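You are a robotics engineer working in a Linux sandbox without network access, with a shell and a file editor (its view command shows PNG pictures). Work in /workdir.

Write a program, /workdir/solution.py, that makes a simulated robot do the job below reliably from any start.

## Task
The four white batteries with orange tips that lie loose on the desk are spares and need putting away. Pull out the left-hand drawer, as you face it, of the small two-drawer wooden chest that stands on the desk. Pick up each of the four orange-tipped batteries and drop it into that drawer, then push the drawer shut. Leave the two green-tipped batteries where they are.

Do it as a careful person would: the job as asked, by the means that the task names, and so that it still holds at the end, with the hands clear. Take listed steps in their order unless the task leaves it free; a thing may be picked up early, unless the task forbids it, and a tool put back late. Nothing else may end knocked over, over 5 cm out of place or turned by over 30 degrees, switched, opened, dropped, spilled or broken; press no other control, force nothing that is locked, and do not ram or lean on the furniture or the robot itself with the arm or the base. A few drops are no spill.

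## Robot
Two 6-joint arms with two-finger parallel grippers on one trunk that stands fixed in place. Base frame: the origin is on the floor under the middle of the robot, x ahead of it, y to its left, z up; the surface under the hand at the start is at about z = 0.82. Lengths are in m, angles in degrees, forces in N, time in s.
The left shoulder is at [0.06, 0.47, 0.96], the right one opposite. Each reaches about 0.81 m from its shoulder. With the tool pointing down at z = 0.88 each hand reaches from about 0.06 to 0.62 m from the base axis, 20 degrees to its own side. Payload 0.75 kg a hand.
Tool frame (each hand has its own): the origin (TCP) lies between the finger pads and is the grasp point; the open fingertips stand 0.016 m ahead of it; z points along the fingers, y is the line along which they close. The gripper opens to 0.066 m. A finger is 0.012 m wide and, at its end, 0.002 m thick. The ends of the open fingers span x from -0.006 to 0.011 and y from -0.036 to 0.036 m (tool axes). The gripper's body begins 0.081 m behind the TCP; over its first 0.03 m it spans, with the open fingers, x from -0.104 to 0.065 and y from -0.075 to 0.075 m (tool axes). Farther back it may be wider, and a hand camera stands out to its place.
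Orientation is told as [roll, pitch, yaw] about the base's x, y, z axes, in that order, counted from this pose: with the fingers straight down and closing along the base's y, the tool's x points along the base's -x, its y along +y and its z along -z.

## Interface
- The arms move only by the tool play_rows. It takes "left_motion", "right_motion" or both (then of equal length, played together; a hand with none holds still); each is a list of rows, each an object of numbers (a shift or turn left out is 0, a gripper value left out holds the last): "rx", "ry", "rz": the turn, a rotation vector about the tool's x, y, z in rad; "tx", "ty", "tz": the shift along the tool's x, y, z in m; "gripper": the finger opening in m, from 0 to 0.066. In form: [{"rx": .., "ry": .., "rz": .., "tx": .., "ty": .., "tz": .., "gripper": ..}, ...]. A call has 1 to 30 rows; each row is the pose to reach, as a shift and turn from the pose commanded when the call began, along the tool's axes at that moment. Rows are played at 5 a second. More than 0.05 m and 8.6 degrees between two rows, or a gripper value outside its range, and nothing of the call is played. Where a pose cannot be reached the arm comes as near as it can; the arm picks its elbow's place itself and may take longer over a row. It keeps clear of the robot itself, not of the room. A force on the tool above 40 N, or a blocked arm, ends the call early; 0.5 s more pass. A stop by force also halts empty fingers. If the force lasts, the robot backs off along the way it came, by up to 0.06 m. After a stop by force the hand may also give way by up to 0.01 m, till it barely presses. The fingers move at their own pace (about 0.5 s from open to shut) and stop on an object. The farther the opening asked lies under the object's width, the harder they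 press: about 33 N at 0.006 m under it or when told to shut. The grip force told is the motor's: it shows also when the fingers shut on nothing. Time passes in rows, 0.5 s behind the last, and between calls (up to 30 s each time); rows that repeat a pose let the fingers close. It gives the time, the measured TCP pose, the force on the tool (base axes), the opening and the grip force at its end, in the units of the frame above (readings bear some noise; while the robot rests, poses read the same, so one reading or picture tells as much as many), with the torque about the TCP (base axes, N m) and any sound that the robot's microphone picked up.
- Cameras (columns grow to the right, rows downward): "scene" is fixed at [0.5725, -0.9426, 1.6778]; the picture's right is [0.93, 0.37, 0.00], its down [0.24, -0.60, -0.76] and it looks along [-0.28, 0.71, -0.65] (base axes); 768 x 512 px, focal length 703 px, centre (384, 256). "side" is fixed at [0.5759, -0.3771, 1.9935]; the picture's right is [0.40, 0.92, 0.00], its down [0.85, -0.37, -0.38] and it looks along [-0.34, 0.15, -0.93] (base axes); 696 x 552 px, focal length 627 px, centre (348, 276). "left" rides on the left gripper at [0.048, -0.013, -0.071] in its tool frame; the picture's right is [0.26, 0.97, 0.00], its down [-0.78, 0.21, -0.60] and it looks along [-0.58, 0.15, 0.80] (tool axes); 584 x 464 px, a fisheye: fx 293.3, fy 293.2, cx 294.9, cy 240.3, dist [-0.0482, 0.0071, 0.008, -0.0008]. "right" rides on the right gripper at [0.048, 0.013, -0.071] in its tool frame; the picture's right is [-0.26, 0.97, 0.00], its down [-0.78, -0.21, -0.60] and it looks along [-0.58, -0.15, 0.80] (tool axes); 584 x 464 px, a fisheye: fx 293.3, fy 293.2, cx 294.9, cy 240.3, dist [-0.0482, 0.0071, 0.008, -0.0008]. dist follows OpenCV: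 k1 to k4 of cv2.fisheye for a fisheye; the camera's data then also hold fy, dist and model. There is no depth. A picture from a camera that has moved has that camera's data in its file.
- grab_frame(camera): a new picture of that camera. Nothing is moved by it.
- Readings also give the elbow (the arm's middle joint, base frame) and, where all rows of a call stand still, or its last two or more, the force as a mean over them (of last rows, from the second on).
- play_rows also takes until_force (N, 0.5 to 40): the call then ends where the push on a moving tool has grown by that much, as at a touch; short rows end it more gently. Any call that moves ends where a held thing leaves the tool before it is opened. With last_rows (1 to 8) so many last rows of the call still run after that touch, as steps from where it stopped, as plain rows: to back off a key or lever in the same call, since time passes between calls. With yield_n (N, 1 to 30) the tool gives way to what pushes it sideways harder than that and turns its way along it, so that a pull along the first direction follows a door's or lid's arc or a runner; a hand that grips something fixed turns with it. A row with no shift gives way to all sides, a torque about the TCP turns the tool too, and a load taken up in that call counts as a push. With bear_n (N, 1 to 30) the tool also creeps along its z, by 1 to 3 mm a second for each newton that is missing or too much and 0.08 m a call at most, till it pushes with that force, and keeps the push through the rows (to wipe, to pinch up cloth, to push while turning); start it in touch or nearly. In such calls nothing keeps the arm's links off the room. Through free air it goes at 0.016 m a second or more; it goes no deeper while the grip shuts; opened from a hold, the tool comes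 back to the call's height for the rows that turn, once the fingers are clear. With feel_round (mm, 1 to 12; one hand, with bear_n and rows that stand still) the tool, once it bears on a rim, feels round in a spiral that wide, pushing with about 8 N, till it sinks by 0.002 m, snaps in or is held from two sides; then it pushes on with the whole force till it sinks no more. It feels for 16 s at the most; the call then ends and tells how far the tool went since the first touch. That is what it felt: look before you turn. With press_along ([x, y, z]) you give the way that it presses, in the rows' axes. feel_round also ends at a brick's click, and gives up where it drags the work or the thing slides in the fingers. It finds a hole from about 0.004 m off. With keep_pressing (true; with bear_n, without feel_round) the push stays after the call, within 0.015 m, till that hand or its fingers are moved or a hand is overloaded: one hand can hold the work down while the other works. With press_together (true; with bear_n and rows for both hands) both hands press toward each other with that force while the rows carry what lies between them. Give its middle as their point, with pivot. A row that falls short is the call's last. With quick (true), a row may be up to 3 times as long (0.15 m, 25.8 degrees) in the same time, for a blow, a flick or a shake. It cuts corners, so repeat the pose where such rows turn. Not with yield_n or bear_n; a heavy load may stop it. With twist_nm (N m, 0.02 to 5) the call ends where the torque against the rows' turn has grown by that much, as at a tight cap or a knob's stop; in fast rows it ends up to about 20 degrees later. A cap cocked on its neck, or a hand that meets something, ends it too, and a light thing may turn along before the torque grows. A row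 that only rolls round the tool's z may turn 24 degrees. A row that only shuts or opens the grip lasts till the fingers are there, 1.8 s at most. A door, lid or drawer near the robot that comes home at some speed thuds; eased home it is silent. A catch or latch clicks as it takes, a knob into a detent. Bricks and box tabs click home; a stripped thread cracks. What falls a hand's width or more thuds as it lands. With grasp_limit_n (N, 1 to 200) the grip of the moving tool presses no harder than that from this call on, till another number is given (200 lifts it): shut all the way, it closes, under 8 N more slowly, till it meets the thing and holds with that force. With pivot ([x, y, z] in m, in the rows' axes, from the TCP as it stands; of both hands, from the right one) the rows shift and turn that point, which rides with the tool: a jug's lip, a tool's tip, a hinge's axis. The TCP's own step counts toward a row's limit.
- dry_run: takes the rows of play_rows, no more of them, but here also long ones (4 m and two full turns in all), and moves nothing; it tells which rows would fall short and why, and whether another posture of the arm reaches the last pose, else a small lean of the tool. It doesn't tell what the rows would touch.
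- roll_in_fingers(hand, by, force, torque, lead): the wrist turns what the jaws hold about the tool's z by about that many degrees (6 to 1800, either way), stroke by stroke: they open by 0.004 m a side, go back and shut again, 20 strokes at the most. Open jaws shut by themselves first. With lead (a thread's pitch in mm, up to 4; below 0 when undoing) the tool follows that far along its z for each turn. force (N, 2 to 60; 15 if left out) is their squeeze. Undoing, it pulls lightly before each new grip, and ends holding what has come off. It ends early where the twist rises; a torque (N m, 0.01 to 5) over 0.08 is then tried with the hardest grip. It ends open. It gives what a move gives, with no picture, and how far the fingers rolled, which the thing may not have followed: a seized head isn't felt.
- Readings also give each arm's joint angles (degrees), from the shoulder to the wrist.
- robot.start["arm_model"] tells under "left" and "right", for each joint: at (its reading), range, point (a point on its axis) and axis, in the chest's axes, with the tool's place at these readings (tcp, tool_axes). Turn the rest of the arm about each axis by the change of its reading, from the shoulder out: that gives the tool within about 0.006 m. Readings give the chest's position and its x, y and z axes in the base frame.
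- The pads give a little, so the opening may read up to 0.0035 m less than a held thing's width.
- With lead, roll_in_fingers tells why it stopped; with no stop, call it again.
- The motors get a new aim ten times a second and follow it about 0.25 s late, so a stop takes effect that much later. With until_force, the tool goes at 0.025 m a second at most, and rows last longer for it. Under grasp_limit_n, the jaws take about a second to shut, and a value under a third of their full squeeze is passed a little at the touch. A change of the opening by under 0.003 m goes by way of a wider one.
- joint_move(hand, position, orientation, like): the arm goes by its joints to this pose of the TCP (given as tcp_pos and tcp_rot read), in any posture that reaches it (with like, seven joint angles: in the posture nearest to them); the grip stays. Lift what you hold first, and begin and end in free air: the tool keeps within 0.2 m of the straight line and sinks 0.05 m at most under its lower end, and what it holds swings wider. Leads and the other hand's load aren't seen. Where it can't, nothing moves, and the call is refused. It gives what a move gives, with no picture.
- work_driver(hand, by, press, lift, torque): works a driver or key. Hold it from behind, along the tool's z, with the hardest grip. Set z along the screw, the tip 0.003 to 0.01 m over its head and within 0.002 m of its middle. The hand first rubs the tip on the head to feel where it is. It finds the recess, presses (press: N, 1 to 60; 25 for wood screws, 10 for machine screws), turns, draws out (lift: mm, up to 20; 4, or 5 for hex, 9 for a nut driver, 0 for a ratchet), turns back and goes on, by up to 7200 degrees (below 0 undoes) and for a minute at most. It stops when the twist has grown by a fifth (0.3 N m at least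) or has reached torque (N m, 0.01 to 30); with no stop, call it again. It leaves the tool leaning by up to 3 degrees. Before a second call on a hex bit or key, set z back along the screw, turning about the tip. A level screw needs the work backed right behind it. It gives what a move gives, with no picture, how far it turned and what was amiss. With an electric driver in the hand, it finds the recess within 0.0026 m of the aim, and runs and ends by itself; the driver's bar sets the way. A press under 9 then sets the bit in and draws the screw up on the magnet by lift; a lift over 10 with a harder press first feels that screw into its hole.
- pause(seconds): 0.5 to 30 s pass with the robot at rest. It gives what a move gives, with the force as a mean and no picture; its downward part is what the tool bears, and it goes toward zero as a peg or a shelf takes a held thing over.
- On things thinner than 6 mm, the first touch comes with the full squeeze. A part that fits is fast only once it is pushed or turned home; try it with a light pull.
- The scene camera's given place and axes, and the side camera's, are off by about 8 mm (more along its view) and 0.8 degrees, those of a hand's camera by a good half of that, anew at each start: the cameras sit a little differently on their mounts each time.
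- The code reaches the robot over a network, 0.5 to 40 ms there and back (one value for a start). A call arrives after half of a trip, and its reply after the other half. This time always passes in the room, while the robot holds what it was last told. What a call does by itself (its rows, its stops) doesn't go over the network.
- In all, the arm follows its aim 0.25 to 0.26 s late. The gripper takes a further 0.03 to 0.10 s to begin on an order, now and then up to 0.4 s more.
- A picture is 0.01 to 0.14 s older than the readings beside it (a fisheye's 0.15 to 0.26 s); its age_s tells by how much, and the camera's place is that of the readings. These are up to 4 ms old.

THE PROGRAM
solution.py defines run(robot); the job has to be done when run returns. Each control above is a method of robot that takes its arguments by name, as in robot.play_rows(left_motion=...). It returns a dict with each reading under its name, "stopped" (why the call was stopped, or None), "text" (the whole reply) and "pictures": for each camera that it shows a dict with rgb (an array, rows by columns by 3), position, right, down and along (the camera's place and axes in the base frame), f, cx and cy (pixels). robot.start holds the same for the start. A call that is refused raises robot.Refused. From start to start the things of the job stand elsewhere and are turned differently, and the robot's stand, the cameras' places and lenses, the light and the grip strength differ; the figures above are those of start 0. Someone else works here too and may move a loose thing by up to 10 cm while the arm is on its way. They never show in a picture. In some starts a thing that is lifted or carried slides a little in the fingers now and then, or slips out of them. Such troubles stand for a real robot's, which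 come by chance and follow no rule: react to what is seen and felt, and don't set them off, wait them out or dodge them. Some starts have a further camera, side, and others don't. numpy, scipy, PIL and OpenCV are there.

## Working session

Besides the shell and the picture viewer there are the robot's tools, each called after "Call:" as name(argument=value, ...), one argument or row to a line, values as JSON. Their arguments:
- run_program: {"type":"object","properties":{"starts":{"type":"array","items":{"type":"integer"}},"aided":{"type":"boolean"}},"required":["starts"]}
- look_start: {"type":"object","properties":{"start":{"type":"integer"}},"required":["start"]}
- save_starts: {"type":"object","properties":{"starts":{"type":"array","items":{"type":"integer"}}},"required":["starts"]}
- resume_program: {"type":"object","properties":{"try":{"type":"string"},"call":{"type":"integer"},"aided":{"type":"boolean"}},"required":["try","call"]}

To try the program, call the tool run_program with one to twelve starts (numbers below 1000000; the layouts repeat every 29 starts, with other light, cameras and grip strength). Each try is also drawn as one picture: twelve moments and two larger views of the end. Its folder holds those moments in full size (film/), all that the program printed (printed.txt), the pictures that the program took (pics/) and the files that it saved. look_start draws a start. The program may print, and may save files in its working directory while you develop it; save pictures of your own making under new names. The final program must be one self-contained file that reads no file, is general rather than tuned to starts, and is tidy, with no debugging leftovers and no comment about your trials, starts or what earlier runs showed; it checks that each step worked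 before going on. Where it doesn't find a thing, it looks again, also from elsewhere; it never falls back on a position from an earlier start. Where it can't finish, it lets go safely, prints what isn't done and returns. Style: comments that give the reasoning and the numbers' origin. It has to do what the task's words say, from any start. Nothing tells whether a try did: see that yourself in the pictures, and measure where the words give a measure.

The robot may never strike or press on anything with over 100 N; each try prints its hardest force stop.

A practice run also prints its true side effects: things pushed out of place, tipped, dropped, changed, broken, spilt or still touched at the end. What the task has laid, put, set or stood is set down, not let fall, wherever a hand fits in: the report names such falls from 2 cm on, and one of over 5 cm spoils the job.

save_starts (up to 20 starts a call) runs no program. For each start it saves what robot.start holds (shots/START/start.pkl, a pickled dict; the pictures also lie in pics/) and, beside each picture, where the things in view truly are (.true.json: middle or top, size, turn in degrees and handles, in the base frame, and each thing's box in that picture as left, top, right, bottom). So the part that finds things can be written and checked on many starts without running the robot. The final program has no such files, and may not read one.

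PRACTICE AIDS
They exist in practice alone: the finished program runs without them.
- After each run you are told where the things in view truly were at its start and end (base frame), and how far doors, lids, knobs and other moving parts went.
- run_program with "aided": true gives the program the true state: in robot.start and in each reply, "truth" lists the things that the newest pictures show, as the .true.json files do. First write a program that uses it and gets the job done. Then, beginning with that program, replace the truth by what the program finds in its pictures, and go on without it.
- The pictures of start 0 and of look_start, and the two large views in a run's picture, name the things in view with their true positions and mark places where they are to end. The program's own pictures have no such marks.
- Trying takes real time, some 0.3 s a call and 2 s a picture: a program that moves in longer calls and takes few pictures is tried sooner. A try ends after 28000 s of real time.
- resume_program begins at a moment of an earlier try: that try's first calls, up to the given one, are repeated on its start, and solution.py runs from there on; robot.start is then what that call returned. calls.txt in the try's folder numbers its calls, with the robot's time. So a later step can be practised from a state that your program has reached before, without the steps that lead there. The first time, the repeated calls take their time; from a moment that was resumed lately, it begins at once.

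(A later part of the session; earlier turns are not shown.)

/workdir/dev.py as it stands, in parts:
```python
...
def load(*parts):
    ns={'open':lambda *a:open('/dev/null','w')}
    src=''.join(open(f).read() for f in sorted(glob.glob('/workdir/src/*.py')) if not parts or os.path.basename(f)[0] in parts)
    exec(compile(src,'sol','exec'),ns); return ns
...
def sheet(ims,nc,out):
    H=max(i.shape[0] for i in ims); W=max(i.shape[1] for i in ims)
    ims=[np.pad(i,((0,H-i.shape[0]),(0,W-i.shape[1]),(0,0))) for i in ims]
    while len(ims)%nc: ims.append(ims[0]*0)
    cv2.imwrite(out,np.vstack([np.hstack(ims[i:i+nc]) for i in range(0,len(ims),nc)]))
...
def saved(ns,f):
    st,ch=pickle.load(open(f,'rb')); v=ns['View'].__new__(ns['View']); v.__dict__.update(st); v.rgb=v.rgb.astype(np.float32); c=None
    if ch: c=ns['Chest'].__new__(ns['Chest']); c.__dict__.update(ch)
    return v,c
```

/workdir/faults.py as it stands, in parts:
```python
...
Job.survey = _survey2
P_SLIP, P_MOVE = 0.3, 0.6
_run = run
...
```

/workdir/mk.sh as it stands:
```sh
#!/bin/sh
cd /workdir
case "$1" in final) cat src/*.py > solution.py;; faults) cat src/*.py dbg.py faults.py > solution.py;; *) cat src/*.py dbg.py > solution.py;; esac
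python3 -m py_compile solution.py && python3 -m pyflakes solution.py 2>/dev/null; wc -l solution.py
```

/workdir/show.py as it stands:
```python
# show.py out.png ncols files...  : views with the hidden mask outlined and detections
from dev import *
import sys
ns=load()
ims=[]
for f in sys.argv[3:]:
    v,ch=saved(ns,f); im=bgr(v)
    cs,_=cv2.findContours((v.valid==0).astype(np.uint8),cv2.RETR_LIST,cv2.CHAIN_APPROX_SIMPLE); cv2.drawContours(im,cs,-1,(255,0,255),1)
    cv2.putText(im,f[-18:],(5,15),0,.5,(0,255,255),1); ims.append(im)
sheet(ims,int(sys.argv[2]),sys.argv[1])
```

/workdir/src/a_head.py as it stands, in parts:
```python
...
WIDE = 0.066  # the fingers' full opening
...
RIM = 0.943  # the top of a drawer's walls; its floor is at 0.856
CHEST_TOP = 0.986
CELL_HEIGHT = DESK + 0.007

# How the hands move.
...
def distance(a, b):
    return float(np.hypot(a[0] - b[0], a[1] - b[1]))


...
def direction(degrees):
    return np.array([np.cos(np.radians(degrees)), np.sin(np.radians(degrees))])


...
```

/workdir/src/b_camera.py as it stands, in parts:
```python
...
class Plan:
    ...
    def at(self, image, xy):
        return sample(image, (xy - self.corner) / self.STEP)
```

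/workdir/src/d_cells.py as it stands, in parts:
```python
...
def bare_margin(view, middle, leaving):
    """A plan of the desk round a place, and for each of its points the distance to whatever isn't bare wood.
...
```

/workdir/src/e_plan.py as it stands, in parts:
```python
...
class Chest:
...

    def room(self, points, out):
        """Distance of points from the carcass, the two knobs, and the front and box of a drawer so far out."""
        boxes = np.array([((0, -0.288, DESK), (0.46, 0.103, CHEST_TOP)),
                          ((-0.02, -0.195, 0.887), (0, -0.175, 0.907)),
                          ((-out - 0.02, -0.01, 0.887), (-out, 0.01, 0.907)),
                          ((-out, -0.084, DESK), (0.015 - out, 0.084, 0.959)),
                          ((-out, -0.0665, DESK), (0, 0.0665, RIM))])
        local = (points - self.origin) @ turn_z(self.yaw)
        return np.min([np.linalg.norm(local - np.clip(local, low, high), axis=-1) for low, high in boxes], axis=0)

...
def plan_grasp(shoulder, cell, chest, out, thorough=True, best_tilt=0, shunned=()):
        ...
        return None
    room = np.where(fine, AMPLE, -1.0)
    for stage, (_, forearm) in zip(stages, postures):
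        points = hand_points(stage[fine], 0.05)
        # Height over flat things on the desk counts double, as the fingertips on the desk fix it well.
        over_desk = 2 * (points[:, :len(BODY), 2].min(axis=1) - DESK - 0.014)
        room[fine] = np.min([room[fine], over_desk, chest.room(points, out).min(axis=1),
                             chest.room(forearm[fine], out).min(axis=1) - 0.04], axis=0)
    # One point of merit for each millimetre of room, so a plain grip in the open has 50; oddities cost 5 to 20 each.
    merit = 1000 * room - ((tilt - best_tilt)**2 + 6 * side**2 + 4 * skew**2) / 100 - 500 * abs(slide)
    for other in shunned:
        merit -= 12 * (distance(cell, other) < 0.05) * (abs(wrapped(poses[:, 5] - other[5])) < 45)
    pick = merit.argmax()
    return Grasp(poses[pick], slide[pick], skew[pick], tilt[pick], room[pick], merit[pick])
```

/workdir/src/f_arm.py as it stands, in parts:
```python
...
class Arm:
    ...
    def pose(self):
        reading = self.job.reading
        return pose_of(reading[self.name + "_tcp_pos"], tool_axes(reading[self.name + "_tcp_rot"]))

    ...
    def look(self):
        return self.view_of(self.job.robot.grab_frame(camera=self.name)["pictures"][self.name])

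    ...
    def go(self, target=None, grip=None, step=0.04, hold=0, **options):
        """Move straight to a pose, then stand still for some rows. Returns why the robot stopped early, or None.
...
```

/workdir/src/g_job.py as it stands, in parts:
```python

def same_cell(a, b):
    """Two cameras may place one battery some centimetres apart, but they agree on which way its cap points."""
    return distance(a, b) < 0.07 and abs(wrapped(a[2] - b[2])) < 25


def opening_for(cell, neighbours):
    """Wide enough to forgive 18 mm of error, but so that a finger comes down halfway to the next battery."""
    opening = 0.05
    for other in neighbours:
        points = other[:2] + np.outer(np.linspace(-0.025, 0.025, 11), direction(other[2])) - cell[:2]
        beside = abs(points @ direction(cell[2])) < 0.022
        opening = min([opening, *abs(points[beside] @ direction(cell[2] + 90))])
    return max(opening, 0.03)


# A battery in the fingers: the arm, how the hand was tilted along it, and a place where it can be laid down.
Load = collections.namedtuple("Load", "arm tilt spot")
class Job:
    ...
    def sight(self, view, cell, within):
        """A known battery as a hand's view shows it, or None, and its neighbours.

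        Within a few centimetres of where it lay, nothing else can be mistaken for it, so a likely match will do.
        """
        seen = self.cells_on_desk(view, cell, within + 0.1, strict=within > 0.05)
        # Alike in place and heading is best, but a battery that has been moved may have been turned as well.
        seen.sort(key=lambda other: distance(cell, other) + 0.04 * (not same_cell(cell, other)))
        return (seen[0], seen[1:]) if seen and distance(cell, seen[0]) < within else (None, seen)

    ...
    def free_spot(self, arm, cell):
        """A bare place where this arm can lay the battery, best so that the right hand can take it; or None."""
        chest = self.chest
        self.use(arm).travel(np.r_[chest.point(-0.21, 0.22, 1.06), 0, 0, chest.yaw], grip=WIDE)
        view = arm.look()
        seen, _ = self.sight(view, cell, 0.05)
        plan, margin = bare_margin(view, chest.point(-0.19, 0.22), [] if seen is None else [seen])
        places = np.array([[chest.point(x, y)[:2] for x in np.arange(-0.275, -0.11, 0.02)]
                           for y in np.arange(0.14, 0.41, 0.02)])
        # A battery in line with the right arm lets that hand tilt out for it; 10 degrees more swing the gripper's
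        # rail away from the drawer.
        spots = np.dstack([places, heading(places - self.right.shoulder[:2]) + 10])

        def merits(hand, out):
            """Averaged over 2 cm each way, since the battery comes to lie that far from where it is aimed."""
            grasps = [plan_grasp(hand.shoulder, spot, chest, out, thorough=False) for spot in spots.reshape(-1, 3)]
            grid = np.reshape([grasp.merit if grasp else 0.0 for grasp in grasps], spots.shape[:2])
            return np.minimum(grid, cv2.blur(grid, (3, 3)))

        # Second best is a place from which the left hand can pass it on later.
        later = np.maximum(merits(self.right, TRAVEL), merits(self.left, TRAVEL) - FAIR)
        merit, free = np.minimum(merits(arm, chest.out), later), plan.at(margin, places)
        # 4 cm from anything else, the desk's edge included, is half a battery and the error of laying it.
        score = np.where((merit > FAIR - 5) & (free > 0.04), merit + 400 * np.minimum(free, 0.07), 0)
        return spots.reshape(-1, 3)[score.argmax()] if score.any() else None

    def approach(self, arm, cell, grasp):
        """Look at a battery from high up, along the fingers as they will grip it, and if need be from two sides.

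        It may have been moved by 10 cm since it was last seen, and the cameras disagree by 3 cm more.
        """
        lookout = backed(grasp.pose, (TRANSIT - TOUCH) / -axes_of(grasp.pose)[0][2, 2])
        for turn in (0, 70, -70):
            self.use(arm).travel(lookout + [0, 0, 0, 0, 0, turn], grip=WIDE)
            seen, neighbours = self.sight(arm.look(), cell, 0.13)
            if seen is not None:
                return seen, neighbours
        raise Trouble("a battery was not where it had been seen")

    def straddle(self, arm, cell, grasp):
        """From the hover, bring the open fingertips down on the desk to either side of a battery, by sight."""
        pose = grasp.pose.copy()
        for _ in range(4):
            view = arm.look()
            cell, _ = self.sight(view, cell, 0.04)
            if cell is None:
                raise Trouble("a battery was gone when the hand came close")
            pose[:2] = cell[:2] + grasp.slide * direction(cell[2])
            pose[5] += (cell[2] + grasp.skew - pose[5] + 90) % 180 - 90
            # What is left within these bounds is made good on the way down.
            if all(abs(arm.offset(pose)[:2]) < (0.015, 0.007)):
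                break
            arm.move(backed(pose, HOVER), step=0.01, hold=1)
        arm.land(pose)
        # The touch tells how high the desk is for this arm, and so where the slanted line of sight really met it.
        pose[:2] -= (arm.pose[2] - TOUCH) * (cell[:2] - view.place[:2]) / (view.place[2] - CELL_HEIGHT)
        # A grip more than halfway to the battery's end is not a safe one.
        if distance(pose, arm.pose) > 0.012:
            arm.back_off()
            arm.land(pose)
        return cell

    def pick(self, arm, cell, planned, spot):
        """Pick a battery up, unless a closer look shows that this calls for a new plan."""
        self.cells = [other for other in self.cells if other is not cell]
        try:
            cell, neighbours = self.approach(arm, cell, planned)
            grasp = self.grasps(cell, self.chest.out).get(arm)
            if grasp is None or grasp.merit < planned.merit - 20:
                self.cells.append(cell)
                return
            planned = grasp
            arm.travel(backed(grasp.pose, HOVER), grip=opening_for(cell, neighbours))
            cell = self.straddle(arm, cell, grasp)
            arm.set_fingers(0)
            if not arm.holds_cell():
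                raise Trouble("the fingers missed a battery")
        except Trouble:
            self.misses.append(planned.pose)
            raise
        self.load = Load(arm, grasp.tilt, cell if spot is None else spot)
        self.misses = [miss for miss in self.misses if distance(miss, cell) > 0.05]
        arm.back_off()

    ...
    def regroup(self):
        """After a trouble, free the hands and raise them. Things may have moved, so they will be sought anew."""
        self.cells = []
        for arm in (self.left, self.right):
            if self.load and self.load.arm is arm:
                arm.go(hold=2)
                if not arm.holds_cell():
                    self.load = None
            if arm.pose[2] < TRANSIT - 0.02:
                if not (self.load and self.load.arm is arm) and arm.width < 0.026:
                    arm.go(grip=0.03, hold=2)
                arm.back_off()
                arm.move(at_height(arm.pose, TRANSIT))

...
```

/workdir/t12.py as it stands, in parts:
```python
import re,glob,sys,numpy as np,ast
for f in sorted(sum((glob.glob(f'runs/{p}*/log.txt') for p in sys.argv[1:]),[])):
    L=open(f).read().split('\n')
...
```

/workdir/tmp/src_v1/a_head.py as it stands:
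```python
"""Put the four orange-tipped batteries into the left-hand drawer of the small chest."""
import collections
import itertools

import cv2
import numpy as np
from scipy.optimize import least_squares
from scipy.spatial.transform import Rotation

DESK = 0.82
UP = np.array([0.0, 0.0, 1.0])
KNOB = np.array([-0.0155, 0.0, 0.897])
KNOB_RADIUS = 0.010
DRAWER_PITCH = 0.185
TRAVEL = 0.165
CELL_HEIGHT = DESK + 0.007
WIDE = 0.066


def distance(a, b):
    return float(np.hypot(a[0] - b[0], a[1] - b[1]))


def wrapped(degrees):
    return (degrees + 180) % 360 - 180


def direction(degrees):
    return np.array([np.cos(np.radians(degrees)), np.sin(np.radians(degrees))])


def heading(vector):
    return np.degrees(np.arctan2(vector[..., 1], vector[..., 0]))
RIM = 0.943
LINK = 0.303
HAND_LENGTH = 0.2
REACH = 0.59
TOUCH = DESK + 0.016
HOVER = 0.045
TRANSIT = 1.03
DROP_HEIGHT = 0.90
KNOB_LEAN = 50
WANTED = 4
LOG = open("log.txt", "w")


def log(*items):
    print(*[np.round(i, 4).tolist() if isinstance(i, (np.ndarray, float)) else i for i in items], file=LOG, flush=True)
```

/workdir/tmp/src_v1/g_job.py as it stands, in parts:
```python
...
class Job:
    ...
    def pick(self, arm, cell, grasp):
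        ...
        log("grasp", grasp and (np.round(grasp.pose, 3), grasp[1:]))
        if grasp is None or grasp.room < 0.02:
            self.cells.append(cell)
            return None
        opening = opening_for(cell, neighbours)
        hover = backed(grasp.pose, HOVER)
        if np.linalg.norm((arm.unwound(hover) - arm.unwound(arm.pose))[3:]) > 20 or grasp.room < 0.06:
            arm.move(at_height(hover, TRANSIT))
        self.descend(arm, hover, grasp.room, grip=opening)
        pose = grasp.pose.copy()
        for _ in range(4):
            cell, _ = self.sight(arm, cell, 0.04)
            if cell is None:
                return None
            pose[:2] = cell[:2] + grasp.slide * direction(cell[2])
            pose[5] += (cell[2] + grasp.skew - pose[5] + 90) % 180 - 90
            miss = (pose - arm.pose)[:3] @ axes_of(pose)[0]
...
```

```bash
cd /workdir && python3 show.py /tmp/a.png 3 runs/017_start101/v144.pkl runs/017_start101/v148.pkl runs/017_start101/v166.pkl; python3 - <<'EOF'
import json,glob,numpy as np
xs=[]
for d in glob.glob('/workdir/shots/*'):
    T=json.load(open(d+'/pics/000_side.true.json'));T=T if isinstance(T,list) else T['things']
    k=[t for t in T if t['name']=='battery drawer']
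    for t in T:
        if t['name'].startswith('orange-t') and k: xs.append((round(t['centre'][0]-k[0]['centre'][0],3),t['centre'][0],d[15:],t['yaw']))
print(sorted(xs)[:24])
EOF
```

```text
[(-0.379, 0.209, '27', 173.0), (-0.379, 0.209, '404', 173.0), (-0.378, 0.21, '22', 21.0), (-0.368, 0.22, '101', -4.0), (-0.368, 0.22, '14', -4.0), (-0.368, 0.22, '4', 110.0), (-0.368, 0.22, '50010', -4.0), (-0.367, 0.221, '2007', 100.0), (-0.367, 0.221, '6', 99.0), (-0.363, 0.225, '24', 6.0), (-0.361, 0.227, '12', -91.0), (-0.361, 0.227, '505', -91.0), (-0.36, 0.228, '7', -75.0), (-0.359, 0.229, '23', -21.0), (-0.359, 0.229, '654321', -21.0), (-0.352, 0.236, '26', -144.0), (-0.35, 0.238, '10', 83.0), (-0.35, 0.238, '60011', 83.0), (-0.35, 0.238, '700012', 83.0), (-0.35, 0.238, '9', -88.0), (-0.349, 0.289, '25', -135.0), (-0.348, 0.24, '10', 96.0), (-0.348, 0.24, '60011', 96.0), (-0.348, 0.24, '700012', 96.0)]
```

View /tmp/a.png

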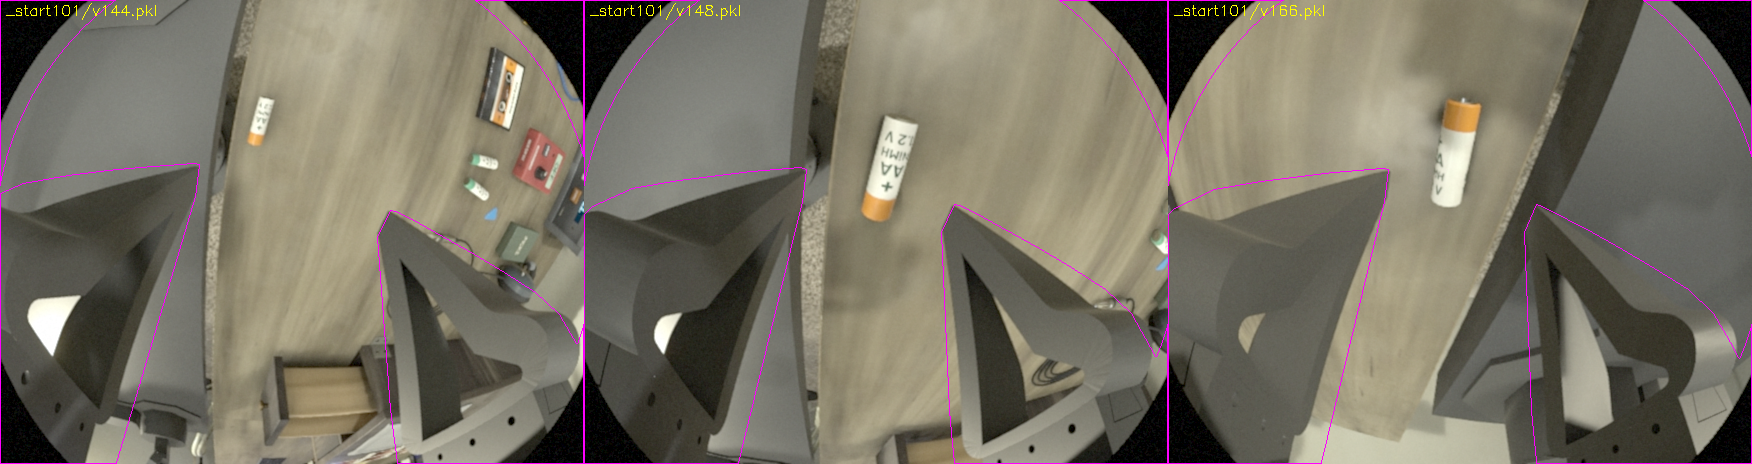

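```bash
cd /workdir && cat > /tmp/e.py <<'EOF'
import sys; sys.path.insert(0,'/workdir')
from dev import *
ns=load(); ims=[]
for f,c in (('runs/017_start101/v148.pkl',(.21,.281)),('runs/017_start101/v166.pkl',(.219,.288)),('runs/017_start101/v144.pkl',(.189,.267))):
    v,ch=saved(ns,f); p=ns['Plan'](v,np.array(c),.08,.82); im=(np.exp(p.logs)-4).clip(0,255)*p.valid[...,None]
    im=cv2.resize((255*(im[...,::-1]/255)**.6).astype(np.uint8),None,fx=6,fy=6)
    for k in range(0,480,30): cv2.line(im,(k,0),(k,12),(0,255,255),1)
    ims.append(im); print(ch.origin,ch.yaw)
sheet(ims,3,'/tmp/a.png')
EOF
python3 /tmp/e.py
```

```text
[ 0.46909997 -0.16792827  0.        ] -0.10449066746439221
[ 0.46909997 -0.16792827  0.        ] -0.10449066746439221
[ 0.46909997 -0.16792827  0.        ] -0.10449066746439221
```

View /tmp/a.png

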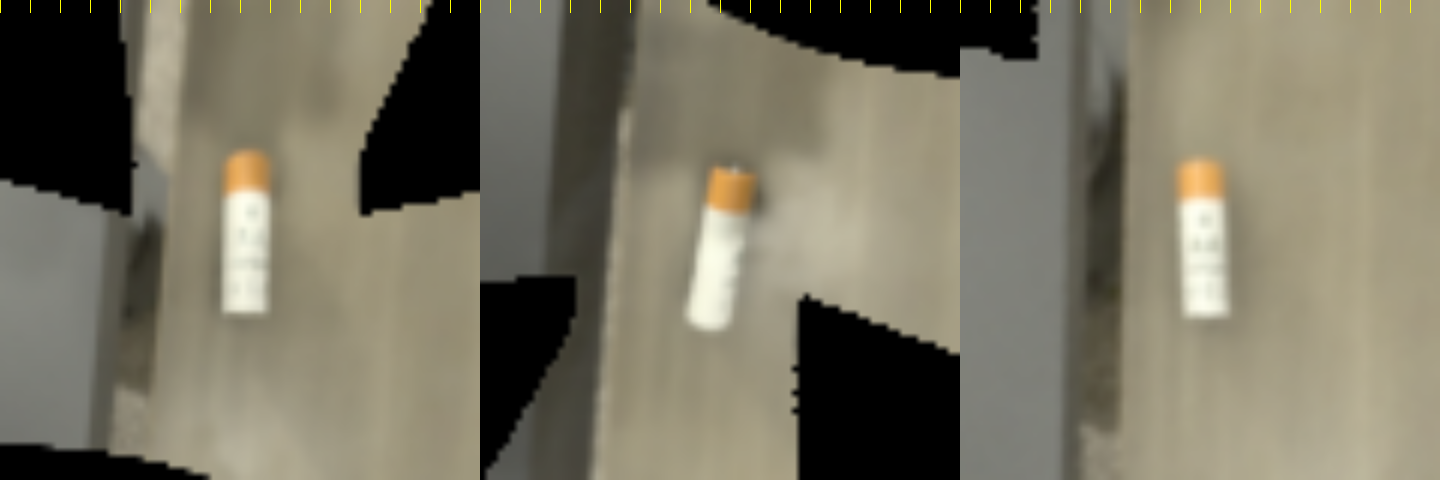

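```bash
cd /workdir && cat > t14.py <<'EOF'
from dev import *
import re,ast,sys
ns=load(); ims=[]; out=[]
for f in sorted(sum((glob.glob(f'runs/{p}*/log.txt') for p in ('013','014','015','017')),[])):
    L=open(f).read().split('\n')
    for i,l in enumerate(L):
        if not l.startswith('>> pick'): continue
        cell=np.array(ast.literal_eval(re.match(r'>> pick \w+ (\[.*?\])',l)[1]))
        j=next(k for k in range(i,len(L)) if 'picture' in L[k]); n=int(L[j].split()[0][1:])
        C=[np.array(c) for c in ast.literal_eval(L[j+1].split('->')[1].strip())]
        if not C: continue
        C.sort(key=lambda c:ns['distance'](c,cell)+.04*(not ns['same_cell'](c,cell))); v,ch=saved(ns,f.replace('log.txt',f'v{n:03d}.pkl')); c=C[0]
        plan,m=ns['bare_margin'](v,np.r_[c[:2]+[.05,0],0],[c])
        across=np.outer(np.linspace(-.008,.008,3),ns['direction'](c[2]))
        new=float(np.clip(.007+plan.at(m,c[None,:2])[0],.03,.05))
        old=0.05
        for o in C[1:]:
            pts=o[:2]+np.outer(np.linspace(-.025,.025,11),ns['direction'](o[2]))-c[:2]; b=abs(pts@ns['direction'](c[2]))<.022
            old=min([old,*abs(pts[b]@ns['direction'](c[2]+90))])
        out.append((round(max(old,.03)*1000),round(new*1000)))
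        if new<.046:
            im=(np.exp(plan.logs)-4).clip(0,255)*plan.valid[...,None]; im=(255*(im[...,::-1]/255)**.6).astype(np.uint8); im[m==0,0]=255
            im=cv2.resize(im[110:190,85:165],None,fx=2.5,fy=2.5); cv2.putText(im,f'{f[9:-8]} {new*1000:.0f}',(2,12),0,.45,(0,255,255),1); ims.append(im)
print(len(out),len(ims),sorted(o for o in out if min(o)<50))
sheet(ims[:48],8,'/tmp/a.png')
EOF
python3 t14.py
```

```text
139 7 [(45, 47), (46, 50), (47, 50), (50, 35), (50, 35), (50, 39), (50, 39), (50, 45), (50, 45), (50, 45), (50, 47), (50, 47), (50, 49)]
```

View /tmp/a.png

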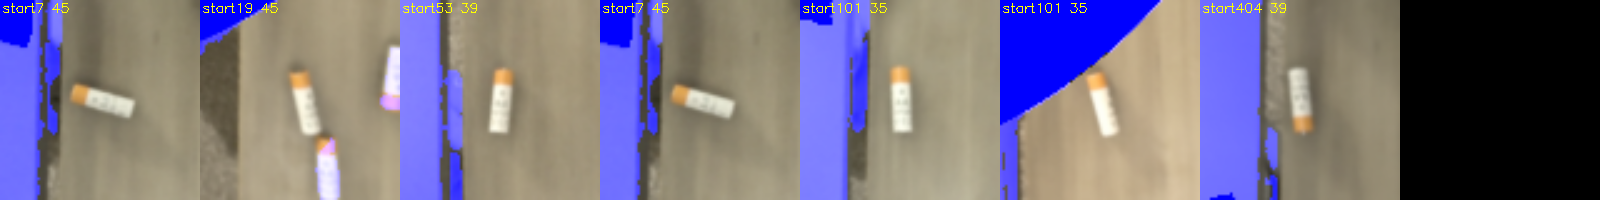

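```bash
cd /workdir && cat > /tmp/e.py <<'EOF'
import sys,json; sys.path.insert(0,'/workdir')
from dev import *
ns=load(); ims=[]
for s in (2,13,24,3,1,0):
    st=pickle.load(open(f'shots/{s}/start.pkl','rb')); v=ns['View'](st['pictures']['side'])
    T=json.load(open(f'shots/{s}/pics/000_side.true.json'));T=T if isinstance(T,list) else T['things']
    k=[t for t in T if t['name']=='battery drawer'][0]['centre']; ox=k[0]-.119
    p=ns['Plan'](v,np.array([ox-.15,k[1]+.2]),.25,.82); im=(np.exp(p.logs)-4).clip(0,255)*p.valid[...,None]
    im=cv2.resize((255*(im[...,::-1]/255)**.6).astype(np.uint8),None,fx=2,fy=2)
    x=int((.25+.15-.274)*1000)
    for y in range(0,500,40): cv2.line(im,(x,y),(x,y+12),(0,0,255),1)
    ims.append(im[:,:300])
sheet(ims,6,'/tmp/a.png')
EOF
python3 /tmp/e.py
```

```text
(no output)
```

View /tmp/a.png

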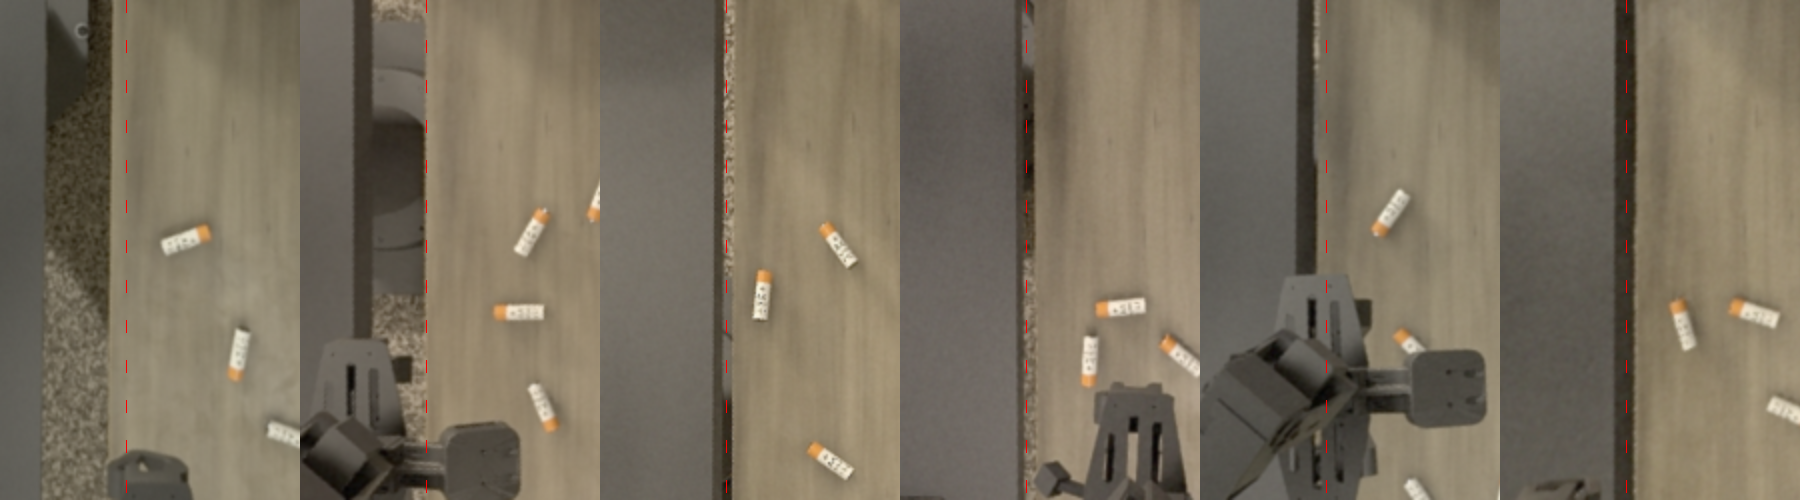

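```bash
cd /workdir && python3 - <<'EOF'
def sub(p,*pairs):
    s=open(p).read()
    for a,b in pairs:
        assert s.count(a)==1,(p,a,s.count(a))
        s=s.replace(a,b)
    open(p,'w').write(s)
sub('src/a_head.py',('CHEST_TOP = 0.986\n','CHEST_TOP = 0.986\nDESK_EDGE = -0.275  # the x of the desk\'s near edge\n'))
sub('src/e_plan.py',('''    # One point of merit for each''','''    # Near the desk's edge the outer finger had better be the higher one, or it hooks on the edge as it closes.
    best_side = 8 * (chest.from_edge(cell[:2]) < 0.05) * np.sin(np.radians(cell[2] + flip - chest.yaw))
    # One point of merit for each'''),
('6 * side**2 + 4 * skew**2) / 100 - 500 * abs(slide)','6 * (side - best_side)**2 + 4 * skew**2) / 100 - 500 * abs(slide)'),
('''    def room(self, points, out):''','''    def from_edge(self, xy):
        return (xy - self.origin[:2]) @ direction(self.yaw) - DESK_EDGE

    def room(self, points, out):'''))
s=open('src/g_job.py').read()
old=s[s.index('def opening_for'):s.index('# A battery in the fingers')]
sub('src/g_job.py',(old,'''def opening_for(view, cell):
    """Wide enough to forgive 18 mm of error, but so that a finger comes down halfway to whatever lies beside."""
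    # The wood's colour is taken from 5 cm farther in, as half of what lies round the battery may be off the desk.
    plan, margin = bare_margin(view, cell[:2] + [0.05, 0], [cell])
    return np.clip(0.007 + plan.at(margin, cell[None, :2])[0], 0.03, 0.05)


'''),
('"""A known battery as a hand\'s view shows it, or None, and its neighbours.','"""A known battery as a hand\'s view shows it, or None.'),
('return (seen[0], seen[1:]) if seen and distance(cell, seen[0]) < within else (None, seen)','return seen[0] if seen and distance(cell, seen[0]) < within else None'),
('seen, _ = self.sight(view, cell, 0.05)','seen = self.sight(view, cell, 0.05)'),
('cell, _ = self.sight(view, cell, 0.04)','cell = self.sight(view, cell, 0.04)'),
('''            seen, neighbours = self.sight(arm.look(), cell, 0.13)
            if seen is not None:
                return seen, neighbours
''','''            view = arm.look()
            seen = self.sight(view, cell, 0.13)
            if seen is not None:
                return seen, opening_for(view, seen)
'''),
('cell, neighbours = self.approach(arm, cell, planned)','cell, opening = self.approach(arm, cell, planned)'),
('grip=opening_for(cell, neighbours))','grip=opening)'),
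('for x in np.arange(-0.275, -0.11, 0.02)]','for x in np.arange(DESK_EDGE, -0.11, 0.02)]'),
('''        merit, free = np.minimum(merits(arm, chest.out), later), plan.at(margin, places)
''','''        merit = np.minimum(merits(arm, chest.out), later)
        free = np.minimum(plan.at(margin, places), chest.from_edge(places))
'''),
('''                if not (self.load and self.load.arm is arm) and arm.width < 0.026:
                    arm.go(grip=0.03, hold=2)
''','''                # Fingers that have jammed are opened too, or they would go on closing as the hand rises.
                if not (self.load and self.load.arm is arm):
                    arm.go(grip=np.clip(arm.width + 0.005, 0.03, WIDE), hold=2)
'''))
sub('faults.py',('P_SLIP, P_MOVE = 0.3, 0.6','P_SLIP, P_MOVE = 0.2, 0.3'))
EOF
python3 - <<'EOF'
import sys; sys.path.insert(0,'/workdir')
from dev import *
ns=load(); ch=ns['Chest'](np.array([.4535,-.17,.897]),0.)
for c in ([.21,.281,272],[.21,.281,92],[.225,.0,96],[.21,.1,0],[.3,.28,90]):
    for sh in ((.06,.47,.96),(.06,-.47,.96)):
        g=ns['plan_grasp'](np.array(sh),np.array(c),ch,.165); print(c,sh[1],g and (g.pose.round(2),round(g.merit)))
EOF
./mk.sh faults
```

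```text
[0.21, 0.281, 272] 0.47 (array([ 2.10e-01,  2.80e-01,  8.40e-01, -6.00e+00, -2.10e-01,  2.72e+02]), 50)
[0.21, 0.281, 272] -0.47 None
[0.21, 0.281, 92] 0.47 (array([ 0.21,  0.28,  0.84, -6.  , -0.21, 92.  ]), 50)
[0.21, 0.281, 92] -0.47 None
[0.225, 0.0, 96] 0.47 (array([ 0.22,  0.  ,  0.84, -5.34, -6.59, 96.  ]), 49)
[0.225, 0.0, 96] -0.47 (array([ 0.22,  0.  ,  0.84, -5.34, -6.59, 96.  ]), 49)
[0.21, 0.1, 0] 0.47 (array([0.21, 0.1 , 0.84, 0.  , 0.  , 0.  ]), 50)
[0.21, 0.1, 0] -0.47 (array([0.21, 0.1 , 0.84, 6.  , 6.  , 0.  ]), 47)
[0.3, 0.28, 90] 0.47 (array([ 0.3 ,  0.28,  0.84,  0.  ,  0.  , 90.  ]), 50)
[0.3, 0.28, 90] -0.47 None
1235 solution.py
```

Call:
run_program(
  starts=[14,51,654321,505],
)

```text
start 14: the program ran to its end; ended at 316 s after 172 calls; force stops 0; side effects: none; picture: runs/018_start14/film.png
truly, at the start (base frame, m): battery drawer middle [0.588, -0.173, 0.887], slid to 0.0 (shut 0.0, open 0.165); orange-tipped rechargeable cell middle [0.421, 0.052, 0.827], turned -57.0 degrees; orange-tipped rechargeable cell middle [0.274, 0.102, 0.827], turned -43.0 degrees; orange-tipped rechargeable cell middle [0.32, -0.043, 0.827], turned -134.0 degrees; orange-tipped rechargeable cell middle [0.22, 0.28, 0.827], turned -4.0 degrees; instant print middle [0.525, -0.428, 0.981], turned -86.0 degrees; headphone plug middle [0.5, 0.182, 0.826], turned -90.0 degrees; headphone cord middle [0.546, 0.077, 0.823]; microfibre cloth middle [0.592, -0.192, 0.984], its own corners [[0.484, -0.09, 0.984], [0.489, -0.295, 0.984], [0.695, -0.29, 0.985], [0.69, -0.086, 0.985]], 100% lying open; microphone head middle [0.686, -0.636, 1.114], turned to 0.0 degrees (shut 0.0, open 45.0); green-tipped rechargeable cell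 middle [0.513, 0.268, 0.827], turned -102.0 degrees
truly, at the end (base frame, m): battery drawer middle [0.588, -0.173, 0.887], slid to -0.0 (shut 0.0, open 0.165); orange-tipped rechargeable cell middle [0.558, -0.138, 0.863], turned -90.0 degrees; orange-tipped rechargeable cell middle [0.538, -0.184, 0.863], turned -90.0 degrees; orange-tipped rechargeable cell middle [0.559, -0.171, 0.863], turned -90.0 degrees; orange-tipped rechargeable cell middle [0.544, -0.183, 0.876], turned -89.0 degrees; instant print middle [0.525, -0.428, 0.981], turned -86.0 degrees; instant print middle [0.615, -0.43, 0.981], turned -92.0 degrees; orange cassette middle [0.495, 0.41, 0.825], turned -85.0 degrees; instant print middle [0.618, -0.372, 0.981], turned -88.0 degrees; yellow lead plug middle [0.518, 0.53, 0.826], turned -90.0 degrees; red lead plug middle [0.508, 0.61, 0.826], turned -90.0 degrees; adapter drawer middle [0.588, -0.358, 0.887], slid to 0.0 (shut 0.0, open 0.165); green-tipped rechargeable cell middle [0.504, 0.308, 0.827], turned -82.0 degrees; tape record key middle [0.513, 0.729, 0.868], slid to -0.0 (shut 0.0, open 0.002); green-tipped rechargeable cell middle [0.513, 0.268, 0.827], turned -102.0 degrees; microphone head middle [0.686, -0.636, 1.114], turned to 0.0 degrees (shut 0.0, open 45.0)
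truly, parts that move: battery drawer slides from 0 (shut) to 165 (open) mm: 0 at the start, 0 to 164.2 on the way, -0 at the end; microphone head turns from 0 (shut) to 45 (open) degrees: 0 at the start, 0 to 0 on the way, 0 at the end; tape record key slides from 0 (shut) to 2 (open) mm: -0 at the start, -0 to -0 on the way, -0 at the end; metronome start key slides from 0 (shut) to 2 (open) mm: -0 at the start, -0 to -0 on the way, -0 at the end; tape volume knob turns from 0 (shut) to 270 (open) degrees: 135 at the start, 135 to 135 on the way, 135 at the end; tape stop key slides from 0 (shut) to 2 (open) mm: -0 at the start, -0 to -0 on the way, -0 at the end; adapter drawer slides from 0 (shut) to 165 (open) mm: 0 at the start, 0 to 0 on the way, 0 at the end; tempo knob turns from 0 (shut) to 270 (open) degrees: 68 at the start, 68 to 68 on the way, 68 at the end
stored 4 t 315.8 calls 172

start 51: the program ran to its end; ended at 324 s after 190 calls; force stops 0; side effects: none; picture: runs/018_start51/film.png
truly, at the start (base frame, m): battery drawer middle [0.588, -0.173, 0.887], slid to 0.0 (shut 0.0, open 0.165); orange-tipped rechargeable cell middle [0.21, 0.138, 0.827], turned 21.0 degrees; orange-tipped rechargeable cell middle [0.391, 0.025, 0.827], turned -29.0 degrees; orange-tipped rechargeable cell middle [0.264, 0.048, 0.827], turned -145.0 degrees; orange-tipped rechargeable cell middle [0.373, 0.195, 0.827], turned -4.0 degrees; microfibre cloth middle [0.592, -0.192, 0.984], its own corners [[0.484, -0.09, 0.984], [0.489, -0.294, 0.984], [0.695, -0.29, 0.985], [0.69, -0.086, 0.985]], 100% lying open; instant print middle [0.525, -0.428, 0.981], turned -86.0 degrees; instant print middle [0.618, -0.372, 0.981], turned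 -88.0 degrees; headphone plug middle [0.5, 0.182, 0.826], turned -90.0 degrees; headphone cord middle [0.546, 0.077, 0.823]; adapter drawer middle [0.588, -0.358, 0.887], slid to 0.0 (shut 0.0, open 0.165); instant print middle [0.615, -0.43, 0.981], turned -92.0 degrees; green-tipped rechargeable cell middle [0.513, 0.268, 0.827], turned -102.0 degrees; instant print middle [0.705, -0.314, 0.981], turned -93.0 degrees
truly, at the end (base frame, m): battery drawer middle [0.588, -0.173, 0.887], slid to -0.0 (shut 0.0, open 0.165); orange-tipped rechargeable cell middle [0.548, -0.127, 0.863], turned -90.0 degrees; orange-tipped rechargeable cell middle [0.539, -0.171, 0.863], turned 92.0 degrees; orange-tipped rechargeable cell middle [0.535, -0.157, 0.863], turned -89.0 degrees; orange-tipped rechargeable cell middle [0.535, -0.208, 0.863], turned -86.0 degrees; instant print middle [0.525, -0.428, 0.981], turned -86.0 degrees; instant print middle [0.615, -0.43, 0.981], turned -92.0 degrees; orange cassette middle [0.495, 0.41, 0.825], turned -85.0 degrees; instant print middle [0.618, -0.372, 0.981], turned -88.0 degrees; adapter drawer middle [0.588, -0.358, 0.887], slid to 0.0 (shut 0.0, open 0.165); green-tipped rechargeable cell middle [0.504, 0.308, 0.827], turned -82.0 degrees; green-tipped rechargeable cell middle [0.513, 0.268, 0.827], turned -102.0 degrees; microphone head middle [0.686, -0.635, 1.114], turned to 0.0 degrees (shut 0.0, open 45.0); metronome start key middle [0.61, 0.371, 0.847], slid to -0.0 (shut 0.0, open 0.002); microfibre cloth middle [0.592, -0.192, 0.984], its own corners [[0.484, -0.09, 0.984], [0.489, -0.294, 0.984], [0.695, -0.29, 0.985], [0.69, -0.086, 0.985]], 100% lying open
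truly, parts that move: battery drawer slides from 0 (shut) to 165 (open) mm: 0 at the start, 0 to 163.5 on the way, -0 at the end; adapter drawer slides from 0 (shut) to 165 (open) mm: 0 at the start, 0 to 0 on the way, 0 at the end; tape record key slides from 0 (shut) to 2 (open) mm: -0 at the start, -0 to -0 on the way, -0 at the end; metronome start key slides from 0 (shut) to 2 (open) mm: -0 at the start, -0 to -0 on the way, -0 at the end; microphone head turns from 0 (shut) to 45 (open) degrees: 0 at the start, 0 to 0 on the way, 0 at the end; tape volume knob turns from 0 (shut) to 270 (open) degrees: 135 at the start, 135 to 135 on the way, 135 at the end; tempo knob turns from 0 (shut) to 270 (open) degrees: 68 at the start, 68 to 68 on the way, 68 at the end
Trouble: a battery was gone when the hand came close
FAULT slip at [0.33 0.14 0.9 ]
Trouble: the held thing has left the tool
stored 4 t 324.0 calls 190

start 654321: the program ran to its end; ended at 242 s after 139 calls; force stops 0; side effects: none; picture: runs/018_start654321/film.png
truly, at the start (base frame, m): battery drawer middle [0.588, -0.173, 0.887], slid to 0.0 (shut 0.0, open 0.165); orange-tipped rechargeable cell middle [0.285, 0.006, 0.827], turned 178.0 degrees; orange-tipped rechargeable cell middle [0.333, 0.098, 0.827], turned -93.0 degrees; orange-tipped rechargeable cell middle [0.391, -0.021, 0.827], turned -156.0 degrees; orange-tipped rechargeable cell middle [0.229, 0.149, 0.827], turned -21.0 degrees; headphone plug middle [0.5, 0.182, 0.826], turned -90.0 degrees; instant print middle [0.525, -0.428, 0.981], turned -86.0 degrees; headphone cord middle [0.546, 0.077, 0.823]; green-tipped rechargeable cell middle [0.513, 0.268, 0.827], turned -102.0 degrees;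 microphone head middle [0.686, -0.636, 1.114], turned to 0.0 degrees (shut 0.0, open 45.0); microfibre cloth middle [0.592, -0.192, 0.984], its own corners [[0.484, -0.09, 0.984], [0.489, -0.295, 0.984], [0.695, -0.29, 0.985], [0.69, -0.086, 0.985]], 100% lying open
truly, at the end (base frame, m): battery drawer middle [0.588, -0.173, 0.887], slid to -0.0 (shut 0.0, open 0.165); orange-tipped rechargeable cell middle [0.546, -0.168, 0.863], turned 86.0 degrees; orange-tipped rechargeable cell middle [0.549, -0.178, 0.872], turned 104.0 degrees; orange-tipped rechargeable cell middle [0.575, -0.185, 0.863], turned -87.0 degrees; orange-tipped rechargeable cell middle [0.569, -0.157, 0.863], turned 84.0 degrees; instant print middle [0.525, -0.428, 0.981], turned -86.0 degrees; instant print middle [0.615, -0.43, 0.981], turned -92.0 degrees; orange cassette middle [0.495, 0.41, 0.825], turned -85.0 degrees; instant print middle [0.618, -0.372, 0.981], turned -88.0 degrees; yellow lead plug middle [0.518, 0.53, 0.826], turned -90.0 degrees; red lead plug middle [0.508, 0.61, 0.826], turned -90.0 degrees; green-tipped rechargeable cell middle [0.504, 0.308, 0.827], turned -82.0 degrees; adapter drawer middle [0.588, -0.358, 0.887], slid to 0.0 (shut 0.0, open 0.165); green-tipped rechargeable cell middle [0.513, 0.268, 0.827], turned -102.0 degrees; tape record key middle [0.513, 0.729, 0.868], slid to -0.0 (shut 0.0, open 0.002); metronome start key middle [0.61, 0.371, 0.847], slid to -0.0 (shut 0.0, open 0.002)
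truly, parts that move: battery drawer slides from 0 (shut) to 165 (open) mm: 0 at the start, 0 to 165 on the way, -0 at the end; microphone head turns from 0 (shut) to 45 (open) degrees: 0 at the start, 0 to 0 on the way, 0 at the end; tape record key slides from 0 (shut) to 2 (open) mm: -0 at the start, -0 to -0 on the way, -0 at the end; metronome start key slides from 0 (shut) to 2 (open) mm: -0 at the start, -0 to -0 on the way, -0 at the end; tape volume knob turns from 0 (shut) to 270 (open) degrees: 135 at the start, 135 to 135 on the way, 135 at the end; tempo knob turns from 0 (shut) to 270 (open) degrees: 68 at the start, 68 to 68 on the way, 68 at the end; adapter drawer slides from 0 (shut) to 165 (open) mm: 0 at the start, 0 to 0 on the way, 0 at the end
stored 4 t 242.0 calls 139

start 505: the program ran to its end; ended at 523 s after 284 calls; force stops 0; side effects: none; picture: runs/018_start505/film.png
truly, at the start (base frame, m): battery drawer middle [0.588, -0.173, 0.887], slid to 0.0 (shut 0.0, open 0.165); orange-tipped rechargeable cell middle [0.247, -0.048, 0.827], turned 74.0 degrees; orange-tipped rechargeable cell middle [0.44, 0.262, 0.827], turned -85.0 degrees; orange-tipped rechargeable cell middle [0.424, 0.034, 0.827], turned 59.0 degrees; orange-tipped rechargeable cell middle [0.227, 0.184, 0.827], turned -91.0 degrees; instant print middle [0.525, -0.428, 0.981], turned -86.0 degrees; headphone plug middle [0.5, 0.182, 0.826], turned -90.0 degrees; headphone cord middle [0.546, 0.077, 0.823]; green-tipped rechargeable cell middle [0.513, 0.268, 0.827], turned -102.0 degrees; microphone head middle [0.686, -0.636, 1.114], turned to 0.0 degrees (shut 0.0, open 45.0); input two button middle [0.645, -0.662, 0.939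], slid to -0.0 (shut 0.0, open 0.002); input three button middle [0.645, -0.681, 0.939], slid to -0.0 (shut 0.0, open 0.002); input one button middle [0.645, -0.643, 0.939], slid to -0.0 (shut 0.0, open 0.002); input four button middle [0.645, -0.7, 0.939], slid to -0.0 (shut 0.0, open 0.002); input five button middle [0.645, -0.719, 0.939], slid to -0.0 (shut 0.0, open 0.002); green-tipped rechargeable cell middle [0.504, 0.308, 0.827], turned -82.0 degrees
truly, at the end (base frame, m): battery drawer middle [0.588, -0.173, 0.887], slid to -0.0 (shut 0.0, open 0.165); orange-tipped rechargeable cell middle [0.527, -0.161, 0.863], turned 92.0 degrees; orange-tipped rechargeable cell middle [0.532, -0.172, 0.871], turned -91.0 degrees; orange-tipped rechargeable cell middle [0.424, 0.034, 0.827], turned 59.0 degrees; orange-tipped rechargeable cell middle [0.529, -0.182, 0.863], turned -92.0 degrees; instant print middle [0.525, -0.428, 0.981], turned -86.0 degrees; microphone head middle [0.686, -0.636, 1.114], turned to 0.0 degrees (shut 0.0, open 45.0); input one button middle [0.645, -0.643, 0.939], slid to -0.0 (shut 0.0, open 0.002); input two button middle [0.645, -0.662, 0.939], slid to -0.0 (shut 0.0, open 0.002); input three button middle [0.645, -0.681, 0.939], slid to -0.0 (shut 0.0, open 0.002); ribbed chrome microphone middle [0.686, -0.636, 1.019], turned -78.0 degrees; input four button middle [0.645, -0.7, 0.939], slid to -0.0 (shut 0.0, open 0.002); input five button middle [0.645, -0.719, 0.939], slid to -0.0 (shut 0.0, open 0.002); phantom power button middle [0.645, -0.652, 0.921], slid to -0.0 (shut 0.0, open 0.002); test tone button middle [0.645, -0.674, 0.921], slid to -0.0 (shut 0.0, open 0.002); orange cassette middle [0.495, 0.41, 0.825],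 turned -85.0 degrees
truly, parts that move: battery drawer slides from 0 (shut) to 165 (open) mm: 0 at the start, 0 to 165 on the way, -0 at the end; microphone head turns from 0 (shut) to 45 (open) degrees: 0 at the start, 0 to 0 on the way, 0 at the end; input two button slides from 0 (shut) to 2 (open) mm: -0 at the start, -0 to -0 on the way, -0 at the end; input three button slides from 0 (shut) to 2 (open) mm: -0 at the start, -0 to -0 on the way, -0 at the end; input one button slides from 0 (shut) to 2 (open) mm: -0 at the start, -0 to -0 on the way, -0 at the end; input four button slides from 0 (shut) to 2 (open) mm: -0 at the start, -0 to -0 on the way, -0 at the end; input five button slides from 0 (shut) to 2 (open) mm: -0 at the start, -0 to -0 on the way, -0 at the end; metronome start key slides from 0 (shut) to 2 (open) mm: -0 at the start, -0 to -0 on the way, -0 at the end
FAULT slip at [ 0.23 -0.05  1.05]
Trouble: the held thing has left the tool
Trouble: a battery was gone when the hand came close
Trouble: a battery was gone when the hand came close
FAULT slip at [0.44 0.27 0.87]
Trouble: the held thing has left the tool
FAULT slip at [0.28 0.02 1.05]
Trouble: the held thing has left the tool
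Trouble: a battery was gone when the hand came close
Trouble: a battery was gone when the hand came close
Not done: only 3 of the 4 batteries are known to be in the drawer.
stored 3 t 522.9 calls 284
```

```bash
cd /workdir && for s in 51 505; do grep -B8 "TROUBLE a battery was gone" runs/018_start$s/log.txt | cut -c1-150; done; F=$(for s in 51 505; do grep -B2 "TROUBLE a battery was gone" runs/018_start$s/log.txt | grep picture | sed "s/#\([0-9]*\).*/\1/" | while read n; do printf "runs/018_start$s/v%03d.pkl " $n; done; done); echo $F; python3 show.py /tmp/a.png 3 $F; cat t10.py
```

```text
#73 t=123.0 r [0.261, 0.02, 1.057] [-10, 19, -42] err [15, -30, 11] F [-12, -21, -11] w 0.0655  
#74 t=124.5 r [0.247, 0.047, 1.06] [-12, 21, -72] err [0, -3, 14] F [-11, -24, -11] w 0.0655  
#75 picture right
   cells_in -> [[0.186, 0.148, 294.0], [0.353, 0.212, 268.0]]
   bare_margin -> 
#76 t=126.6 r [0.193, 0.129, 0.877] [-9, 22, -66] err [-1, -2, 0] F [-7, -25, 0] w 0.0315  
#77 picture right
   cells_in -> []
TROUBLE a battery was gone when the hand came close
>> pick left [0.436, 0.057, 332.0] [[0.436, 0.057, 0.836, 0.0, 0.0, 332.0], 0.0, 0.0, 0.0, 0.05, 50.0] [0.28, 0.038, 76.603]
#68 t=128.7 l [0.438, 0.054, 1.045] [9, -10, -28] err [2, -3, -1] F [-9, 9, -2] w 0.0659  
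#69 picture left
   cells_in -> [[0.43, 0.044, 332.0]]
   bare_margin -> 
#70 t=130.6 l [0.426, 0.046, 0.886] [6, -4, -28] err [1, -1, 5] F [4, -3, 5] w 0.0499  
#71 picture left
   cells_in -> []
TROUBLE a battery was gone when the hand came close
--
>> pick left [0.436, 0.057, 332.0] [[0.436, 0.057, 0.836, -0.0, 0.0, 512.0], 0.0, 0.0, 0.0, 0.05, 50.0] [0.28, 0.038, 76.603]
#82 t=155.0 l [0.435, 0.051, 1.046] [9, -11, 152] err [-1, -6, 0] F [4, -6, 8] w 0.0659  
#83 picture left
   cells_in -> [[0.426, 0.045, 330.0]]
   bare_margin -> 
#84 t=156.8 l [0.425, 0.048, 0.879] [0, 0, 150] err [-1, 3, -2] F [-17, 21, -1] w 0.0499  
#85 picture left
   cells_in -> []
TROUBLE a battery was gone when the hand came close
--
>> pick left [0.436, 0.057, 332.0] [[0.436, 0.057, 0.836, 0.0, 0.0, 332.0], 0.0, 0.0, 0.0, 0.05, 38.0] [0.28, 0.038, 76.603]
#220 t=422.3 l [0.434, 0.055, 1.042] [9, -10, -28] err [-1, -2, -4] F [5, -6, 8] w 0.0659  
#221 picture left
   cells_in -> [[0.431, 0.043, 332.0]]
   bare_margin -> 
#222 t=424.2 l [0.43, 0.046, 0.888] [6, -3, -28] err [3, 0, 7] F [4, -3, 7] w 0.0499  
#223 picture left
   cells_in -> []
TROUBLE a battery was gone when the hand came close
--
>> pick left [0.436, 0.057, 332.0] [[0.436, 0.057, 0.836, -0.0, 0.0, 512.0], 0.0, 0.0, 0.0, 0.05, 38.0] [0.28, 0.038, 76.603]
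#234 t=447.9 l [0.434, 0.054, 1.046] [9, -10, 152] err [-1, -3, 0] F [-10, 9, -2] w 0.0659  
#235 picture left
   cells_in -> [[0.426, 0.045, 334.0]]
   bare_margin -> 
#236 t=449.8 l [0.428, 0.046, 0.879] [0, 0, 154] err [2, 1, -2] F [-18, 21, -1] w 0.0499  
#237 picture left
   cells_in -> []
TROUBLE a battery was gone when the hand came close
runs/018_start51/v077.pkl runs/018_start505/v071.pkl runs/018_start505/v085.pkl runs/018_start505/v223.pkl runs/018_start505/v237.pkl
from dev import *
import sys
src=''.join(open(f).read() for f in sorted(glob.glob('src/*.py')))
src=src.replace("    return poses[pick], likely,","""    DBG[:]=[in_view,capped,slim,even,wood.sum(),orangeness(cap), orangeness(cap)-orangeness(around[[0,5,10]]).max(), cap[0], paler.min(), paler.mean(), around[:5,2].mean(), around[5:10,2].mean(), around[10,2], around[11,2], np.ptp(body[:,2]), np.ptp(around[:5,2]),np.ptp(around[5:10,2])]
    return poses[pick], likely,""").replace("        if (sure if strict","        if orangeness_ok(): print(np.round(cell,3),int(likely),int(sure),np.array(DBG,float).round(2))\n        if (sure if strict")
ns={'DBG':[]}; ns['orangeness_ok']=lambda: ns['DBG'][5]>.2; exec(src,ns); np.set_printoptions(precision=3,suppress=True,linewidth=190)
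print('likely sure | view capped slim even wood orange alone capR palemin palemean fl1 fl2 endcap endtail ptpbody ptp1 ptp2')
for a in sys.argv[1:]:
    f,x,y=a.split(','); print(f); v,ch=saved(ns,'runs/'+f); ns['cells_in'](v,np.array([float(x),float(y)]),.07)
```

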